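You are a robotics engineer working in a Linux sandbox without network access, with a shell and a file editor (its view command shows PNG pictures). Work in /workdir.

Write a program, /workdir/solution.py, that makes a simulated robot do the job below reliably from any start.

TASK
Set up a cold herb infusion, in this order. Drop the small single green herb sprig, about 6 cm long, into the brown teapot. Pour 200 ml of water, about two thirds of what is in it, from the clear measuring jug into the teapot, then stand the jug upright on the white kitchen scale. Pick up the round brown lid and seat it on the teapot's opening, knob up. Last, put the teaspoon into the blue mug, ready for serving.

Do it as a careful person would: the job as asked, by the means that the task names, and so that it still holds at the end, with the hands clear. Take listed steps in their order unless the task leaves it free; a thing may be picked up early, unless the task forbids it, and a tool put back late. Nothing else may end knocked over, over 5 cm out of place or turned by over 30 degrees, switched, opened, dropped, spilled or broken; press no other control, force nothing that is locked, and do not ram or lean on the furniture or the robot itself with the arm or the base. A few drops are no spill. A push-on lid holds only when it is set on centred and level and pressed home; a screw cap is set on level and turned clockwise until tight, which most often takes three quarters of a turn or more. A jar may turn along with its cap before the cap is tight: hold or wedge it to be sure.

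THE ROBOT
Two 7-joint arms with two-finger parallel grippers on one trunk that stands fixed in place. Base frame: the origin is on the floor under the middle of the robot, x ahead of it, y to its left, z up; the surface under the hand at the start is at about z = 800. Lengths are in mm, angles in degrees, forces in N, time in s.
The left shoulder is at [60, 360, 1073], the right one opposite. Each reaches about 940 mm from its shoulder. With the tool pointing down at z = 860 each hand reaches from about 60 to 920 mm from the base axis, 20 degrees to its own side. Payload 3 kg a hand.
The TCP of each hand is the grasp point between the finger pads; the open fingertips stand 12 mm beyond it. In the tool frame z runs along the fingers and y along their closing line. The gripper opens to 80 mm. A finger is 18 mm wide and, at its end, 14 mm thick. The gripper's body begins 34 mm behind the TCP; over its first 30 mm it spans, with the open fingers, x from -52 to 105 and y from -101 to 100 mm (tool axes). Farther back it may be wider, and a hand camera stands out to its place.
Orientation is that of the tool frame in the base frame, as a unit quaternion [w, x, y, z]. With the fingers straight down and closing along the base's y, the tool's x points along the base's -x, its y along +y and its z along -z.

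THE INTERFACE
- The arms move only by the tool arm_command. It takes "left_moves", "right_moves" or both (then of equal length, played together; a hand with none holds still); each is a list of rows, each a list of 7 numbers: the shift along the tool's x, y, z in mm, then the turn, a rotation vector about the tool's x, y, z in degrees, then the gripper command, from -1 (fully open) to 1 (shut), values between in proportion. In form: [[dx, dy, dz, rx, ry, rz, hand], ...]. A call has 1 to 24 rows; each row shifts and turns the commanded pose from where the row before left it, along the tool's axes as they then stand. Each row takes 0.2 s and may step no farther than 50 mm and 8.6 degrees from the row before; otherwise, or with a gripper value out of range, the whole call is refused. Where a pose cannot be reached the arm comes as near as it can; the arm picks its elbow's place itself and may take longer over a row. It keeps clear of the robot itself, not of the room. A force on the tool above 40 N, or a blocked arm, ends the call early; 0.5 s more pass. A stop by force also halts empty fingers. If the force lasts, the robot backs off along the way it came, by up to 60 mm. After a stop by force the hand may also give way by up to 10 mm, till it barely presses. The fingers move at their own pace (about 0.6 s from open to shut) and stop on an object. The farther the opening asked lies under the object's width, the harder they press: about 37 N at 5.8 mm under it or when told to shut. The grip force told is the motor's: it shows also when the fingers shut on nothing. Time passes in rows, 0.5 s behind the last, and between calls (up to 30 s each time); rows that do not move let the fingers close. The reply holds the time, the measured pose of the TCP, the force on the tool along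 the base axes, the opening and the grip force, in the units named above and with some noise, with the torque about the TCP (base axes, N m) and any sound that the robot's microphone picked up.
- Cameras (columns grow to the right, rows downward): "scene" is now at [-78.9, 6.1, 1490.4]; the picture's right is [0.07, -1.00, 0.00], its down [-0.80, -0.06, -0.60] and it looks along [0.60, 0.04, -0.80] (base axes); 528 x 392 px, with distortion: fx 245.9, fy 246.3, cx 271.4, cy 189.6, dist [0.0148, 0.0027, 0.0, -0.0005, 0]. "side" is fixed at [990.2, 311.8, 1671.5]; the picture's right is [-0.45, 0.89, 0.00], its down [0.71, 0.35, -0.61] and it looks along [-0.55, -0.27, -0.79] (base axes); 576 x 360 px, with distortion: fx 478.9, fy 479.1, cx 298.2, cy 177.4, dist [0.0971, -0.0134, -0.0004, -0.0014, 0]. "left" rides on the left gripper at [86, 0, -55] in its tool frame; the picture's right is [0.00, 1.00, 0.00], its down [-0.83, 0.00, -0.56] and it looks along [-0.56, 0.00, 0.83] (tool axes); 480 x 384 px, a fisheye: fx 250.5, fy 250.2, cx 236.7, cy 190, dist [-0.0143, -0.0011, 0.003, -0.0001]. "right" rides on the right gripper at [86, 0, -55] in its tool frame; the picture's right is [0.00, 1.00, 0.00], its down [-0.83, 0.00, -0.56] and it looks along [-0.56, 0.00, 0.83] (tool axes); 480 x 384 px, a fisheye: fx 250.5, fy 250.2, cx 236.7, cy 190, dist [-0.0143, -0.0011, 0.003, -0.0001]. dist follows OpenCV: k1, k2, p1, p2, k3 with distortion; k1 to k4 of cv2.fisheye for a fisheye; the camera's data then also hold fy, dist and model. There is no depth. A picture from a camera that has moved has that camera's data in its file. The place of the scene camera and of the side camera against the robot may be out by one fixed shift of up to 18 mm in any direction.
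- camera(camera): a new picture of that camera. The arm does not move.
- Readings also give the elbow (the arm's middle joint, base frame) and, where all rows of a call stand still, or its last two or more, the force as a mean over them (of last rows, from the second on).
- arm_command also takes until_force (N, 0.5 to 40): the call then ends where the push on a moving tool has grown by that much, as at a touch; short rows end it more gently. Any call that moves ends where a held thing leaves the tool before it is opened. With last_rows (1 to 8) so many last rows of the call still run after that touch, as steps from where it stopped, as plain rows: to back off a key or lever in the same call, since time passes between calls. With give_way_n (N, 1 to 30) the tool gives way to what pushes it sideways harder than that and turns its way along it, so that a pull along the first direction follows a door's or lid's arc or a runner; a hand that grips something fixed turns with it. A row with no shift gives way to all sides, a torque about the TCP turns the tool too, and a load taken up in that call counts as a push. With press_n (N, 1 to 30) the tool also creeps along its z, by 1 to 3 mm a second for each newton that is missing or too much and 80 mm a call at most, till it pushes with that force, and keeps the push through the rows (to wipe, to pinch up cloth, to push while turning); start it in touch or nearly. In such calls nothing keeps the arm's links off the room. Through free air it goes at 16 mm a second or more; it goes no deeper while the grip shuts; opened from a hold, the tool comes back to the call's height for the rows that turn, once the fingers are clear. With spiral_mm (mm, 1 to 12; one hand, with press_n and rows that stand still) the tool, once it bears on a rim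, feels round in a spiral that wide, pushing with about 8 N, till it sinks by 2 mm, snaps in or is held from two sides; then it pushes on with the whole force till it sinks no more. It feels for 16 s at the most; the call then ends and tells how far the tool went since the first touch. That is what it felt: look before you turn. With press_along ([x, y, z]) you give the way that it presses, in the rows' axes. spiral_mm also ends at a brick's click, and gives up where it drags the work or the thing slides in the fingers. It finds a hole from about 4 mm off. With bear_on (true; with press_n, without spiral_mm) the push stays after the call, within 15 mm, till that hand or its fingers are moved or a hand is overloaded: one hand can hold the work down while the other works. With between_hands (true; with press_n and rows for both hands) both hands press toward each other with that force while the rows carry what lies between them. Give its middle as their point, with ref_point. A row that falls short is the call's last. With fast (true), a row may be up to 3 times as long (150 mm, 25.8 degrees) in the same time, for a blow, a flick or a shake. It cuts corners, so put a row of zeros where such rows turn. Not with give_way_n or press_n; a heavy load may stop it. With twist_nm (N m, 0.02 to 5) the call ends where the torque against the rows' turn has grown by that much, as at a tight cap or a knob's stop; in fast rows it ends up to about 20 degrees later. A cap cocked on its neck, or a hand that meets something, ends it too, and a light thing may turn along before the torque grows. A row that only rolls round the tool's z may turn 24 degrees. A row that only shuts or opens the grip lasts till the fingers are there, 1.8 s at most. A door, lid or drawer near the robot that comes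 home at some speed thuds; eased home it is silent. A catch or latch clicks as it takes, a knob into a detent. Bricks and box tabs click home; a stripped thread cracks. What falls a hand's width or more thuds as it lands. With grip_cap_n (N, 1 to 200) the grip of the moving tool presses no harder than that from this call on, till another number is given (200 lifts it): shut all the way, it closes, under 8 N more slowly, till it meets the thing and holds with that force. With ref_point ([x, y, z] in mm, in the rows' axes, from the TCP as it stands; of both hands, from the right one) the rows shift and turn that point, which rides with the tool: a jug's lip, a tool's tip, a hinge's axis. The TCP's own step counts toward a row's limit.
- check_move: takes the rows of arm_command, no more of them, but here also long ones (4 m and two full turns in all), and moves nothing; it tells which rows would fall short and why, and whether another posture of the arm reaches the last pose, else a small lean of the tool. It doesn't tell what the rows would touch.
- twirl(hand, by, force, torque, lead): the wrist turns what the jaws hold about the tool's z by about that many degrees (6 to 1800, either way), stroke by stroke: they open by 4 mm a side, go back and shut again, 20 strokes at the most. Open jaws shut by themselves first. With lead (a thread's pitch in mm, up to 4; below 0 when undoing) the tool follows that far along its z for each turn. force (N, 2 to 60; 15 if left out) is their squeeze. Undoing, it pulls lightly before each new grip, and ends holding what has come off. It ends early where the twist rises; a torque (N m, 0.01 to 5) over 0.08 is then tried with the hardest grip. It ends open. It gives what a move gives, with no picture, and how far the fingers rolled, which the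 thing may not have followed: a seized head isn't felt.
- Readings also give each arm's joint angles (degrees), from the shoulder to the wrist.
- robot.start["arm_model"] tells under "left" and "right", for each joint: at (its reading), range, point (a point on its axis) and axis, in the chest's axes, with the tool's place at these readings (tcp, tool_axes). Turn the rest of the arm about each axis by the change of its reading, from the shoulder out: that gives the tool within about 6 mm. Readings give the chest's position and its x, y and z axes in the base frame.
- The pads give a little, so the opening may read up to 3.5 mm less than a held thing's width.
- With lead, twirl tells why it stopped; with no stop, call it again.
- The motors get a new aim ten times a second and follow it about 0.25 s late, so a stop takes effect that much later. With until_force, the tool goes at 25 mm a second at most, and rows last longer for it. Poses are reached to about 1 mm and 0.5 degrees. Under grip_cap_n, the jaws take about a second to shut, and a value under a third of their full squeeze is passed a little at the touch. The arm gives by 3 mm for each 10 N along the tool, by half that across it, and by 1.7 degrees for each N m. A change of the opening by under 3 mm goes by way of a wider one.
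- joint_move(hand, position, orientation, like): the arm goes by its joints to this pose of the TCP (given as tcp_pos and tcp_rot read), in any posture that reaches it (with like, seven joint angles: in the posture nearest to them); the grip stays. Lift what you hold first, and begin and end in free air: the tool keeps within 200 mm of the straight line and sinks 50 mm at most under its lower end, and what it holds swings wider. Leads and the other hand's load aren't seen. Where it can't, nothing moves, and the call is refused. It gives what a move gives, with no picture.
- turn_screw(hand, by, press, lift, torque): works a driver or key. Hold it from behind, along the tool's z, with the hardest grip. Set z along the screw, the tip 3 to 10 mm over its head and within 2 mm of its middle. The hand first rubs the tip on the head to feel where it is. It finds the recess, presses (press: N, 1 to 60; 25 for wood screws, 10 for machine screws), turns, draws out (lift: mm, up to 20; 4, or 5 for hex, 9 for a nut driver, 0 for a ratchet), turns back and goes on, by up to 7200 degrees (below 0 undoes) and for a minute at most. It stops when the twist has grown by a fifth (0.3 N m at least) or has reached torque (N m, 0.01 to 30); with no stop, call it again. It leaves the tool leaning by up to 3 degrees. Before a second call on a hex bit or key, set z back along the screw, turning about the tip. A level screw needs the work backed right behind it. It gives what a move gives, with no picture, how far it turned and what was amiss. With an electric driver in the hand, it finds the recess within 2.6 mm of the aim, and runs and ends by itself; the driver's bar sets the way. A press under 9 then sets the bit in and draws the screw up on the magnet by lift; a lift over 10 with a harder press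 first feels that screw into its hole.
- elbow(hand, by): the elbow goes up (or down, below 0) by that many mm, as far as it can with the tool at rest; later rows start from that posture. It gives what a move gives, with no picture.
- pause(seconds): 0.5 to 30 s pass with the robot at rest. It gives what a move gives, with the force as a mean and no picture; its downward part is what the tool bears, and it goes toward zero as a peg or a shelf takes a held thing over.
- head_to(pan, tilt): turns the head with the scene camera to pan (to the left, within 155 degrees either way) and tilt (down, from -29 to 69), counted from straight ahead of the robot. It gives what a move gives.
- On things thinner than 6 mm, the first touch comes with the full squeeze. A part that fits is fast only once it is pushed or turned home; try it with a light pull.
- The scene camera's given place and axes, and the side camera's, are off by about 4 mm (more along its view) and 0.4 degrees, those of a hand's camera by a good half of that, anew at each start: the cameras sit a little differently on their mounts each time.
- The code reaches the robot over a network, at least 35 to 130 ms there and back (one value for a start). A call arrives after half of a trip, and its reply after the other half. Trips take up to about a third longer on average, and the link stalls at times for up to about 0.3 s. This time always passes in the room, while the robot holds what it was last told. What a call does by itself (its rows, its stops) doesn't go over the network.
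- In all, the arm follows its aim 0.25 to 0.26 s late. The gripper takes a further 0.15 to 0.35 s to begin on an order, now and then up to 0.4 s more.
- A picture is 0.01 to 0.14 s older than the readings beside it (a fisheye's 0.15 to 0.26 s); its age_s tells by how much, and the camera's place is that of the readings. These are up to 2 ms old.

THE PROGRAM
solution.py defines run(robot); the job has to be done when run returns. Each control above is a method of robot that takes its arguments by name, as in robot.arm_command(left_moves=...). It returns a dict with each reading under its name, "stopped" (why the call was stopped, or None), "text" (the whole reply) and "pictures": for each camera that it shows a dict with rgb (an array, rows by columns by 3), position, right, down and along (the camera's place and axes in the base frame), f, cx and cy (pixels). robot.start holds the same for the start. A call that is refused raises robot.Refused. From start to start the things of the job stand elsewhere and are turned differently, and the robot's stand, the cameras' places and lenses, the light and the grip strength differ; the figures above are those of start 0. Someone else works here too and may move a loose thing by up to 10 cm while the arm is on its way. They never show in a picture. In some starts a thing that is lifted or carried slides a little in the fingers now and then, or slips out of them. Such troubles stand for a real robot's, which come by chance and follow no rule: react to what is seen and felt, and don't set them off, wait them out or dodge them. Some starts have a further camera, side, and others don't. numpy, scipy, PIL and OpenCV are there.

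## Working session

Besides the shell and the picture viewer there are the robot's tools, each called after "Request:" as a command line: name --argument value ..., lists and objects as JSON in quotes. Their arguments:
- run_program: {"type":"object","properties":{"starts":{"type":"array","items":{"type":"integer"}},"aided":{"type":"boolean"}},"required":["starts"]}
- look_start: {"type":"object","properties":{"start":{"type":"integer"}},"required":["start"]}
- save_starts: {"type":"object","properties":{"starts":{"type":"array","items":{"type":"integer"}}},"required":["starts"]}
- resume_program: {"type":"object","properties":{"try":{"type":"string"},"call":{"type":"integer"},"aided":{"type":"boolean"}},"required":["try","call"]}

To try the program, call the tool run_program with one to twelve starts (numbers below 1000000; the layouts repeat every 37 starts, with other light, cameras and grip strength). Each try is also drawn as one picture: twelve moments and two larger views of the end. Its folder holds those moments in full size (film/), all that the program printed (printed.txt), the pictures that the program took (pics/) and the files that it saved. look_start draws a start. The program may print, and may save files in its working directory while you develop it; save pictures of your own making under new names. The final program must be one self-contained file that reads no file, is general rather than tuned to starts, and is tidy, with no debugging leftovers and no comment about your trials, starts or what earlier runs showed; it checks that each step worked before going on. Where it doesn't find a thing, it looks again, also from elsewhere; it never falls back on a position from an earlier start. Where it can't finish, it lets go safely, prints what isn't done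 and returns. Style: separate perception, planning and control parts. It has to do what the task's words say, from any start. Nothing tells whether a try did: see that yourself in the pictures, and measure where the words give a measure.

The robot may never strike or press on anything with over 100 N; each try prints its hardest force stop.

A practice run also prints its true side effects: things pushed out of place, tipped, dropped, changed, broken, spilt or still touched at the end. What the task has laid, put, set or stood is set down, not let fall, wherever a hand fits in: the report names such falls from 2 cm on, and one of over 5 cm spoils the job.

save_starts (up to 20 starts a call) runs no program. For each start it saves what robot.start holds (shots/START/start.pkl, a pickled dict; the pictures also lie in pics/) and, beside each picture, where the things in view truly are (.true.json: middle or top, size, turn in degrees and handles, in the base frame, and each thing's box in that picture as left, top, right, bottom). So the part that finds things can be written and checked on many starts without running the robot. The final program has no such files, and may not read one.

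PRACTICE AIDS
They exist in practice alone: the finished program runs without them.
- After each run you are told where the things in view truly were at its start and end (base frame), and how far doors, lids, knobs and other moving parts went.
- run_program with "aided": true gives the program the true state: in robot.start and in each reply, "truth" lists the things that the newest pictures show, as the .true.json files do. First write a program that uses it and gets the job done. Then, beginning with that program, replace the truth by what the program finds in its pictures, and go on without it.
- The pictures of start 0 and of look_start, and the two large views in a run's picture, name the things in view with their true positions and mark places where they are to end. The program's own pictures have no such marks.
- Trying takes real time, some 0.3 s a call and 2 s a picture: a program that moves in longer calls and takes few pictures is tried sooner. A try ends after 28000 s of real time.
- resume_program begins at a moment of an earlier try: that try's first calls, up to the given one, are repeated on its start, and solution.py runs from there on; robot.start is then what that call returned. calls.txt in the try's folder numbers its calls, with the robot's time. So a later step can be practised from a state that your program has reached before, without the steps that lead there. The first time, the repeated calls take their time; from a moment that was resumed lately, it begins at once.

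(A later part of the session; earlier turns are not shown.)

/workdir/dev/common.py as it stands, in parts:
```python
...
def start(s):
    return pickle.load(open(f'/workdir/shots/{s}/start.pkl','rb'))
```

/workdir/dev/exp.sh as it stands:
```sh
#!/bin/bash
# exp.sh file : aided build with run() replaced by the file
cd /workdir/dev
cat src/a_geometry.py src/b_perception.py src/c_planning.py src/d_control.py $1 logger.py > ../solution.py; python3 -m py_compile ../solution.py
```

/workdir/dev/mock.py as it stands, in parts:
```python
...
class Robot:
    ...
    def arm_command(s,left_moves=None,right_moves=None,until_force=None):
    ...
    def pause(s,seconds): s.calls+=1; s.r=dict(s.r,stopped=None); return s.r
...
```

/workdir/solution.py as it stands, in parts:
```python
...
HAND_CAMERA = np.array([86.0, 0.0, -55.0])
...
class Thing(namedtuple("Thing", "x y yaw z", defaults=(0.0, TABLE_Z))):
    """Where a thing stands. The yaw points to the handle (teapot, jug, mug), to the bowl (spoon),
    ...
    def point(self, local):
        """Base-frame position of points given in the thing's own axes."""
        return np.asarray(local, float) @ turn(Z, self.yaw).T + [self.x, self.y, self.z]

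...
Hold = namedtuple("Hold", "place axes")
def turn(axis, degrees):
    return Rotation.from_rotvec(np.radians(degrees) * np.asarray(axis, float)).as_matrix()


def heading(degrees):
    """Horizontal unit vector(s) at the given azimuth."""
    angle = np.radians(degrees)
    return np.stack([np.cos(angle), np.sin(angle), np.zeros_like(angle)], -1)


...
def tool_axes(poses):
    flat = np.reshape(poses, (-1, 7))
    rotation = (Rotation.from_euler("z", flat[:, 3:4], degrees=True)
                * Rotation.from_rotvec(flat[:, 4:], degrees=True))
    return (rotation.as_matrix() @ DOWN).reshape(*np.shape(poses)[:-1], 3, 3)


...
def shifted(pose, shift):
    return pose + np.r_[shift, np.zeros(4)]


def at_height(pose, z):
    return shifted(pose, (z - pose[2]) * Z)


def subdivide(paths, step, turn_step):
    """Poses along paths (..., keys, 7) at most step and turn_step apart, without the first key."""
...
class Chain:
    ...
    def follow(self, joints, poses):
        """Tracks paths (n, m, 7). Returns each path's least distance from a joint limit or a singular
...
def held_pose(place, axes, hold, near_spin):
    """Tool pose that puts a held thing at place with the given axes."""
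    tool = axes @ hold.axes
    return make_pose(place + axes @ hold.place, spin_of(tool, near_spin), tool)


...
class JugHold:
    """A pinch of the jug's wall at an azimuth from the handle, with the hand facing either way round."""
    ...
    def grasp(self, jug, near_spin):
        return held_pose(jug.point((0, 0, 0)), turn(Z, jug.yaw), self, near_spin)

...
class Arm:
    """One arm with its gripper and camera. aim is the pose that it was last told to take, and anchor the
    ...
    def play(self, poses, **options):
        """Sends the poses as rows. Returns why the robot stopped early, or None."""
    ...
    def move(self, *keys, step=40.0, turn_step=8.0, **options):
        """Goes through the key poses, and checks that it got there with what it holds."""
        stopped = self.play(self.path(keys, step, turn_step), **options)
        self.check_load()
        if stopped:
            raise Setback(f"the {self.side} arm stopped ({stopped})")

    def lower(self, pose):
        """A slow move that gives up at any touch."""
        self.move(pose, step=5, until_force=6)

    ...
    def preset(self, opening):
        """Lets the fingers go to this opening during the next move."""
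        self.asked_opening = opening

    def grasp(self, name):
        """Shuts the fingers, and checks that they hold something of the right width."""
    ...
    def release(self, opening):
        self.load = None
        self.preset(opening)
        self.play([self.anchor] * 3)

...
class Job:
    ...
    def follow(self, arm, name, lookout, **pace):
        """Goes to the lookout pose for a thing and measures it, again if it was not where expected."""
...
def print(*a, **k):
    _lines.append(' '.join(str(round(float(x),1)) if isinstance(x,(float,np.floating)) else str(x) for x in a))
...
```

```bash
cd /workdir/dev
grep -h "plan_pour" ../runs/0{18,19,24}_*/out.txt | tr '\n' ';' | sed 's/# plan_pour//g'; cat > exp_two.py <<'E'

def jug_now():
    j = TRUE['measuring jug']; return Thing(*(np.array(j['centre'][:2]) - 14.5 * heading(j['yaw'])[:2]), j['yaw'])
def show(tag, r):
    j = TRUE['measuring jug']
    print(tag, 'w', r['left_grip_width'], r['right_grip_width'], 'tilt', j['tilt'], 'yaw', j['yaw'], j['foot_top_z'], np.round(j['centre'][:2]), 'F', np.round(r['left_wrist_force']), np.round(r['right_wrist_force']), r.get('heard', ''), (r['stopped'] or '')[:80])
def prong(pitch, h, r=96):
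    zt = turn(Y, -pitch) @ np.array([-1., 0, 0]); x = turn(Y, -pitch) @ Z
    return Hold(np.array([r, 0, h]), np.column_stack([x, np.cross(zt, x), zt]))
def rows_of(arm, poses, grip=1):
    part = np.vstack([arm.anchor, poses]); axes = tool_axes(part); back = axes[:-1].swapaxes(1, 2)
    shifts = (back @ np.diff(part[:, :3], axis=0)[..., None])[..., 0]
    turns = Rotation.from_matrix(back @ axes[1:]).as_rotvec(degrees=True)
    return np.column_stack([shifts, turns, np.full(len(shifts), grip)]).tolist()
def run(robot):
    L, R = Arm(robot, 'left'), Arm(robot, 'right'); jug = jug_now()
    hl, hr = JugHold(-50, 1), prong(25, 62)
    L.move(L.home); L.preset(34); R.preset(44)
    gr = held_pose(jug.point((0, 0, 0)), turn(Z, jug.yaw), hr, 0); back = shifted(gr, -40 * tool_axes(gr)[:, 2])
    R.move(at_height(back, 1060), back); R.lower(gr)
    gl = hl.grasp(jug, 0); print(np.round(gl), np.round(gr), np.round(R.joints))
    L.move(at_height(gl, 1080), shifted(gl, 60 * Z)); L.lower(gl); L.grasp('jug')
    R.preset(0); R.play([R.anchor] * 3); show('shut', R.reading)
    def both(dz, n):
        P = [np.linspace(a.anchor, shifted(g, dz * Z), n + 1)[1:] for a, g in ((L, gl), (R, gr))]
        r = robot.arm_command(left_moves=rows_of(L, P[0]), right_moves=rows_of(R, P[1]))
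        for a, p in zip((L, R), P): a.reading = r; a.aim = a.anchor = p[-1]
        show('at%d' % dz, r)
    both(130, 11)
    for side, n in (('left', 1), ('left', 2), ('right', 2)):
        w = L.reading[side + '_grip_width']
        show('loose ' + side, robot.arm_command(**{side + '_moves': [[0.3, 0, 0, 0, 0, 0, 1 - (w + 9) / 40]] * n + [[-0.3, 0, 0, 0, 0, 0, 1]] * n}))
        show('', robot.pause(seconds=1))
    both(30, 10); both(0, 12)
    R.release(44); R.move(back, step=8); L.release(34); L.move(shifted(gl, 60 * Z), step=10); show('end', L.reading)
TAIL=6000
E
./exp.sh exp_two.py; cd .. && python3 - <<'E'
import runpy,pickle,numpy as np
g=runpy.run_path('solution.py'); globals().update(g)
st=pickle.load(open('/workdir/shots/14/start.pkl','rb'))
class Rb: start=st
L,R=Arm(Rb,'left'),Arm(Rb,'right'); jug=Thing(638.5,157,180)
hr=prong(25,62); print(hr.axes.round(2))
gr = held_pose(jug.point((0, 0, 0)), turn(Z, jug.yaw), hr, 0); back = shifted(gr, -40 * tool_axes(gr)[:, 2]); print(gr.round())
for near in (-180,180):
  gr = held_pose(jug.point((0, 0, 0)), turn(Z, jug.yaw), hr, near); back = shifted(gr, -40 * tool_axes(gr)[:, 2])
  m,t,j=R.chain.follow(R.joints,subdivide(np.array([[R.aim,at_height(back,1060),back,gr,shifted(gr,130*Z)]]),30,8)); print(gr.round(),m,j.round())
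for f in (1,-1):
  hl=JugHold(-50,f); gl=hl.grasp(jug,0); m,t,j=L.chain.follow(L.joints,subdivide(np.array([[L.aim,at_height(gl,1080),gl]]),30,8)); print(f,gl.round(),m,j.round(), (hl.place+hl.axes@HAND_CAMERA).round())
E
```

```text
 az28 spin-48 c38 dir38; az28 spin-48 c38 dir38; az28 spin-48 c38 dir38; az28 spin-49 c38 dir38; az28 spin-50 c38 dir38; az28 spin-55 c38 dir38; az28 spin-60 c38 dir38; az-28 spin32 c25 dir82; az-28 spin38 c28 dir82; az28 spin-27 c19 dir-106; az28 spin31 c38 dir62; az28 spin-45 c12 dir-106; az-28 spin29 c38 dir94; az-28 spin61 c24 dir58; az28 spin-69 c38 dir26; az-28 spin-118 c38 dir46; az28 spin18 c38 dir50; az28 spin40 c37 dir-106; az-28 spin47 c27 dir94; az-28 spin-26 c38 dir94; az28 spin-45 c9 dir-118; az-28 spin29 c38 dir106; az-28 spin-33 c38 dir70; az-28 spin-129 c38 dir58; az-28 spin41 c38 dir70; az-28 spin-111 c38 dir-86; az-28 spin-104 c38 dir58; az-28 spin-119 c38 dir70; az-28 spin-131 c38 dir46; az28 spin-152 c32 dir38; az-28 spin40 c27 dir82; az-28 spin45 c38 dir82; az-28 spin50 c36 dir82; az-28 spin-12 c38 dir82; az-28 spin-28 c38 dir82; az-28 spin-129 c38 dir58;
```

```bash
cd /workdir/dev && ls -la . src; wc -l src/*.py
```

```text
.:
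total 20204
drwxr-xr-x 9 agent agent     4096 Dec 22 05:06 .
drwxr-xr-x 8 agent agent     4096 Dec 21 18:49 ..
-rw-r--r-- 1 agent agent     1357 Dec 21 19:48 aided_stub.py
-rwxr-xr-x 1 agent agent      429 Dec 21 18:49 build.sh
-rw-r--r-- 1 agent agent     1381 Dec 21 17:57 cam.py
-rw-r--r-- 1 agent agent      377 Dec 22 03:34 chk.py
-rw-r--r-- 1 agent agent 18423771 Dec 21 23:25 cl.pkl
-rw-r--r-- 1 agent agent      323 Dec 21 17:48 common.py
-rw-r--r-- 1 agent agent      174 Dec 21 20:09 data.py
-rw-r--r-- 1 agent agent     2011 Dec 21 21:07 ds.py
-rw-r--r-- 1 agent agent     7025 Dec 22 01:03 e1.py
-rw-r--r-- 1 agent agent     1881 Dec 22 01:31 e2.py
-rw-r--r-- 1 agent agent     2865 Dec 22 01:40 e3.py
-rw-r--r-- 1 agent agent     5026 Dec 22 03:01 e4.py
-rw-r--r-- 1 agent agent      485 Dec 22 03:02 e5.py
-rw-r--r-- 1 agent agent    10194 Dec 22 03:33 e6.py
-rw-r--r-- 1 agent agent      200 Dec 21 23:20 ed.py
-rwxr-xr-x 1 agent agent      233 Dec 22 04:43 exp.sh
-rw-r--r-- 1 agent agent     1890 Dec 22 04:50 exp_hook.py
-rw-r--r-- 1 agent agent     1006 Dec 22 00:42 exp_slip.py
-rw-r--r-- 1 agent agent      913 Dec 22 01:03 exp_sprig.py
-rw-r--r-- 1 agent agent      873 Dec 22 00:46 exp_tip.py
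-rw-r--r-- 1 agent agent     2333 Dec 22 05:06 exp_two.py
-rw-r--r-- 1 agent agent      638 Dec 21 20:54 f1.py
-rw-r--r-- 1 agent agent     1092 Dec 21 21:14 f10.py
-rw-r--r-- 1 agent agent     1000 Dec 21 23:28 f11.py
-rw-r--r-- 1 agent agent     1532 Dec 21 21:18 f12.py
-rw-r--r-- 1 agent agent      382 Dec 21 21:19 f13.py
-rw-r--r-- 1 agent agent      779 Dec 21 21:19 f14.py
-rw-r--r-- 1 agent agent     1858 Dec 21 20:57 f2.py
-rw-r--r-- 1 agent agent     1218 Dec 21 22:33 f3.py
-rw-r--r-- 1 agent agent      431 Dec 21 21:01 f4.py
-rw-r--r-- 1 agent agent     1461 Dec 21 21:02 f5.py
-rw-r--r-- 1 agent agent     1137 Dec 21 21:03 f6.py
-rw-r--r-- 1 agent agent      675 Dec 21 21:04 f7.py
-rw-r--r-- 1 agent agent      715 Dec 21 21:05 f8.py
-rw-r--r-- 1 agent agent      549 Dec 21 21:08 f9.py
-rw-r--r-- 1 agent agent    82905 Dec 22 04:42 final_v6.py
-rw-r--r-- 1 agent agent      139 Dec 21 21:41 g1.py
-rw-r--r-- 1 agent agent     2040 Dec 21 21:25 g2.py
-rw-r--r-- 1 agent agent      800 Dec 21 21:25 g3.py
-rw-r--r-- 1 agent agent     1077 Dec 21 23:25 g4.py
-rw-r--r-- 1 agent agent      962 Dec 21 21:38 g5.py
-rw-r--r-- 1 agent agent      581 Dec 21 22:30 g6.py
-rw-r--r-- 1 agent agent      646 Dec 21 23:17 g7.py
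-rw-r--r-- 1 agent agent     1262 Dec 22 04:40 h1.py
-rw-r--r-- 1 agent agent     1104 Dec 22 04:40 h2.py
-rw-r--r-- 1 agent agent      448 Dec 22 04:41 h3.py
-rw-r--r-- 1 agent agent     1982 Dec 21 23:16 j1.py
-rw-r--r-- 1 agent agent      872 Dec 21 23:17 j2.py
-rw-r--r-- 1 agent agent      467 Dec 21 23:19 j3.py
-rw-r--r-- 1 agent agent      609 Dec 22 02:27 j4.py
-rw-r--r-- 1 agent agent     2171 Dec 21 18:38 kin0.py
-rw-r--r-- 1 agent agent     2248 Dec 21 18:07 lib0.py
-rw-r--r-- 1 agent agent     3481 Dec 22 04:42 logger.py
-rw-r--r-- 1 agent agent     1215 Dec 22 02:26 m1.py
-rw-r--r-- 1 agent agent      682 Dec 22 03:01 m2.py
-rw-r--r-- 1 agent agent     5713 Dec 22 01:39 mock.py
-rw-r--r-- 1 agent agent     2581 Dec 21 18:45 plan_test.py
-rw-r--r-- 1 agent agent      802 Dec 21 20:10 pt.py
-rw-r--r-- 1 agent agent      774 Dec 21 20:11 pt2.py
-rw-r--r-- 1 agent agent      465 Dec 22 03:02 resume_build.py
-rw-r--r-- 1 agent agent     1173 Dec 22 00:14 s1.py
-rw-r--r-- 1 agent agent      960 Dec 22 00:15 s2.py
-rw-r--r-- 1 agent agent     1237 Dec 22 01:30 s3.py
-rw-r--r-- 1 agent agent      663 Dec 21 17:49 sheet.py
-rw-r--r-- 1 agent agent     1236 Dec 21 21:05 slip.py
-rw-r--r-- 1 agent agent     1184 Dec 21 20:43 sp.py
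drwxr-xr-x 2 agent agent     4096 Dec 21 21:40 src
drwxr-xr-x 2 agent agent     4096 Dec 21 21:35 src_v1
drwxr-xr-x 2 agent agent     4096 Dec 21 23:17 src_v2
drwxr-xr-x 2 agent agent     4096 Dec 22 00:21 src_v3
drwxr-xr-x 2 agent agent     4096 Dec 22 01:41 src_v4
drwxr-xr-x 2 agent agent     4096 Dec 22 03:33 src_v5
drwxr-xr-x 2 agent agent     4096 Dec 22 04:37 src_v6
-rw-r--r-- 1 agent agent      597 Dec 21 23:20 t5.py
-rw-r--r-- 1 agent agent     1182 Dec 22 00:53 t6.py
-rw-r--r-- 1 agent agent      847 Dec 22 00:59 t7.py
-rw-r--r-- 1 agent agent      597 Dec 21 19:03 tr.py
-rw-r--r-- 1 agent agent  1108702 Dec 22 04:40 v.png
-rw-r--r-- 1 agent agent   721297 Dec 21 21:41 v2.png

src:
total 96
drwxr-xr-x 2 agent agent  4096 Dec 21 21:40 .
drwxr-xr-x 9 agent agent  4096 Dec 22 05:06 ..
-rw-r--r-- 1 agent agent  5569 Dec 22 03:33 a_geometry.py
-rw-r--r-- 1 agent agent 28049 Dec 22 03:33 b_perception.py
-rw-r--r-- 1 agent agent 22630 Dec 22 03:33 c_planning.py
-rw-r--r-- 1 agent agent 26657 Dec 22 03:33 d_control.py
  134 src/a_geometry.py
  524 src/b_perception.py
  434 src/c_planning.py
  568 src/d_control.py
 1660 total
```

```bash
cd /workdir/dev && cat build.sh exp.sh; cat src/a_geometry.py; cat exp_two.py
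```

```text
#!/bin/bash
cd /workdir/dev
case $1 in
 aided) cat src/a_geometry.py aided_stub.py src/c_planning.py src/d_control.py logger.py > ../solution.py;;
 dev) cat src/a_geometry.py src/b_perception.py src/c_planning.py src/d_control.py logger.py > ../solution.py;;
 final) cat src/a_geometry.py src/b_perception.py src/c_planning.py src/d_control.py > ../solution.py;;
esac
python3 -m py_compile ../solution.py && wc -l ../solution.py
#!/bin/bash
# exp.sh file : aided build with run() replaced by the file
cd /workdir/dev
cat src/a_geometry.py src/b_perception.py src/c_planning.py src/d_control.py $1 logger.py > ../solution.py; python3 -m py_compile ../solution.py
"""Sets up a cold herb infusion: sprig, water, lid, spoon.

The file has four parts: geometry (poses and the shapes of the things), perception (finding the
things in the hand cameras' pictures), planning (grasps and paths that are in reach and clear) and
control (moving the arms and checking each step). Lengths are in mm, angles in degrees.
"""
from collections import namedtuple
from functools import lru_cache
from itertools import product

import cv2
import numpy as np
from scipy import ndimage
from scipy.spatial.transform import Rotation

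# ======================================================================================
# Geometry
# ======================================================================================

TABLE_Z = 800.0
Y, Z = np.eye(3)[1:]
DOWN = np.diag([-1.0, 1.0, -1.0])       # tool axes with the fingers pointing straight down
HAND_CAMERA = np.array([86.0, 0.0, -55.0])
FINGERTIP = 12.0

# Shapes of the things; heights count from the surface that they stand on.
POT_HEIGHT, POT_MOUTH = 119.0, 39.0
JUG_HEIGHT, JUG_RIM, JUG_FOOT, JUG_WALL_SLOPE = 145.0, 58.5, 48.0, 4.0
JUG_WATER_LEVEL = 43.0
JUG_LIP = np.array([-72.0, 0.0, 142.0])  # jug axes: x towards the handle, z up
LID_RADIUS, LID_EDGE_HEIGHT, LID_HEIGHT = 42.5, 12.0, 40.0
LID_SEAT_HEIGHT = 109.5                  # of the lid's underside when it sits on the teapot
MUG_HEIGHT, MUG_RADIUS, MUG_FLOOR = 95.0, 39.0, 6.0
SCALE_HEIGHT = 18.0
PAN_MIDDLE, DISPLAY_MIDDLE = (22.0, 0.0, SCALE_HEIGHT), (-84.0, 0.0, SCALE_HEIGHT)
SPOON_TIP = 70.0                         # from the spoon's middle to either end
# Along the spoon: distance from its middle, half width and height.
SPOON_PROFILE = np.array([(-68, 2.5, 2.5), (-62, 4.3, 2), (-50, 4, 2), (-30, 3.3, 5), (0, 2.2, 10), (20, 2, 13),
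                          (25, 5, 12), (31, 10.5, 11), (40, 14, 10), (50, 14.3, 9), (60, 11.5, 8), (67, 6.5, 7),
                          (70, 1, 6.5)])

# Each thing as upright cylinders: (offset along its yaw, offset across, radius, height).
BULK = {
    "teapot": [(0, 0, 70, 85), (0, 0, 60, 108), (0, 0, 47, 119), (-78, 0, 18, 70),
               (-100, 0, 14, 100), (-119, 0, 11, 119), (80, 0, 11, 102), (98, 0, 11, 102),
               (113, 0, 11, 92)],
    "jug": [(0, 0, 60, 145), (-58, 0, 15, 145), (70, 0, 13, 139), (88, 0, 14, 136)],
    "lid": [(0, 0, 43, 22), (0, 0, 11, 40)],
    "mug": [(0, 0, 39, 95), (48, 0, 10, 88), (66, 0, 11, 82)],
    "scale": [(a, b, 52, 19) for a in (-65, 0, 65) for b in (-40, 40)],
    "sprig": [(-15, 0, 16, 12), (15, 0, 16, 12)],
    "spoon": [(a, 0, 9, 14) for a in range(-64, 30, 15)] + [(38, 0, 16, 12), (55, 0, 16, 12)],
}


class Thing(namedtuple("Thing", "x y yaw z", defaults=(0.0, TABLE_Z))):
    """Where a thing stands. The yaw points to the handle (teapot, jug, mug), to the bowl (spoon),
    along the stem (sprig) or away from the display (scale)."""

    def point(self, local):
        """Base-frame position of points given in the thing's own axes."""
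        return np.asarray(local, float) @ turn(Z, self.yaw).T + [self.x, self.y, self.z]

    def distance_to(self, other):
        return float(np.hypot(self.x - other.x, self.y - other.y))


# How a hand holds a thing: the tool's place and axes in the thing's own axes.
Hold = namedtuple("Hold", "place axes")


def turn(axis, degrees):
    return Rotation.from_rotvec(np.radians(degrees) * np.asarray(axis, float)).as_matrix()


def heading(degrees):
    """Horizontal unit vector(s) at the given azimuth."""
    angle = np.radians(degrees)
    return np.stack([np.cos(angle), np.sin(angle), np.zeros_like(angle)], -1)


def grid_points(xs, ys, zs):
    return np.array(list(product(xs, ys, zs)), float)


def wrap(degrees):
    return (degrees + 180.0) % 360.0 - 180.0


# A pose is a vector of 7: the TCP's position, a spin about the vertical that is not wrapped (so that
# a path knows which way round the wrist goes) and a lean from straight down as a rotation vector.
# Poses are interpolated linearly.

def make_pose(position, spin, axes=None):
    if axes is None:
        return np.array([*position, spin, 0.0, 0.0, 0.0])
    lean = Rotation.from_matrix(turn(Z, -spin) @ axes @ DOWN).as_rotvec(degrees=True)
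    return np.array([*position, spin, *lean])


def tool_axes(poses):
    flat = np.reshape(poses, (-1, 7))
    rotation = (Rotation.from_euler("z", flat[:, 3:4], degrees=True)
                * Rotation.from_rotvec(flat[:, 4:], degrees=True))
    return (rotation.as_matrix() @ DOWN).reshape(*np.shape(poses)[:-1], 3, 3)


def spin_of(axes, near):
    """The spin, within half a turn of near, that leaves the least lean for these tool axes."""
    spin = np.degrees(np.arctan2(-axes[1, 0] - axes[0, 1], axes[1, 1] - axes[0, 0]))
    return near + wrap(spin - near)


def shifted(pose, shift):
    return pose + np.r_[shift, np.zeros(4)]


def at_height(pose, z):
    return shifted(pose, (z - pose[2]) * Z)


def subdivide(paths, step, turn_step):
    """Poses along paths (..., keys, 7) at most step and turn_step apart, without the first key."""
    parts = []
    for k in range(paths.shape[-2] - 1):
        start = paths[..., k:k + 1, :]
        change = paths[..., k + 1:k + 2, :] - start
        shift = np.linalg.norm(change[..., :3], axis=-1).max()
        swing = (np.abs(change[..., 3]) + np.linalg.norm(change[..., 4:], axis=-1)).max()
        count = int(max(1, np.ceil(shift / step), np.ceil(swing / turn_step)))
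        parts.append(start + change * (np.arange(1, count + 1) / count)[:, None])
    return np.concatenate(parts, axis=-2)



def jug_now():
    j = TRUE['measuring jug']; return Thing(*(np.array(j['centre'][:2]) - 14.5 * heading(j['yaw'])[:2]), j['yaw'])
def show(tag, r):
    j = TRUE['measuring jug']
    print(tag, 'w', r['left_grip_width'], r['right_grip_width'], 'tilt', j['tilt'], 'yaw', j['yaw'], j['foot_top_z'], np.round(j['centre'][:2]), 'F', np.round(r['left_wrist_force']), np.round(r['right_wrist_force']), r.get('heard', ''), (r['stopped'] or '')[:80])
def prong(pitch, h, r=96):
    zt = turn(Y, -pitch) @ np.array([-1., 0, 0]); x = turn(Y, -pitch) @ Z
    return Hold(np.array([r, 0, h]), np.column_stack([x, np.cross(zt, x), zt]))
def rows_of(arm, poses, grip=1):
    part = np.vstack([arm.anchor, poses]); axes = tool_axes(part); back = axes[:-1].swapaxes(1, 2)
    shifts = (back @ np.diff(part[:, :3], axis=0)[..., None])[..., 0]
    turns = Rotation.from_matrix(back @ axes[1:]).as_rotvec(degrees=True)
    return np.column_stack([shifts, turns, np.full(len(shifts), grip)]).tolist()
def run(robot):
    L, R = Arm(robot, 'left'), Arm(robot, 'right'); jug = jug_now()
    hl, hr = JugHold(-50, 1), prong(25, 62)
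    L.move(L.home); L.preset(34); R.preset(44)
    gr = held_pose(jug.point((0, 0, 0)), turn(Z, jug.yaw), hr, 0); back = shifted(gr, -40 * tool_axes(gr)[:, 2])
    R.move(at_height(back, 1060), back); R.lower(gr)
    gl = hl.grasp(jug, 0); print(np.round(gl), np.round(gr), np.round(R.joints))
    L.move(at_height(gl, 1080), shifted(gl, 60 * Z)); L.lower(gl); L.grasp('jug')
    R.preset(0); R.play([R.anchor] * 3); show('shut', R.reading)
    def both(dz, n):
        P = [np.linspace(a.anchor, shifted(g, dz * Z), n + 1)[1:] for a, g in ((L, gl), (R, gr))]
        r = robot.arm_command(left_moves=rows_of(L, P[0]), right_moves=rows_of(R, P[1]))
        for a, p in zip((L, R), P): a.reading = r; a.aim = a.anchor = p[-1]
        show('at%d' % dz, r)
    both(130, 11)
    for side, n in (('left', 1), ('left', 2), ('right', 2)):
        w = L.reading[side + '_grip_width']
        show('loose ' + side, robot.arm_command(**{side + '_moves': [[0.3, 0, 0, 0, 0, 0, 1 - (w + 9) / 40]] * n + [[-0.3, 0, 0, 0, 0, 0, 1]] * n}))
        show('', robot.pause(seconds=1))
    both(30, 10); both(0, 12)
    R.release(44); R.move(back, step=8); L.release(34); L.move(shifted(gl, 60 * Z), step=10); show('end', L.reading)
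TAIL=6000
```

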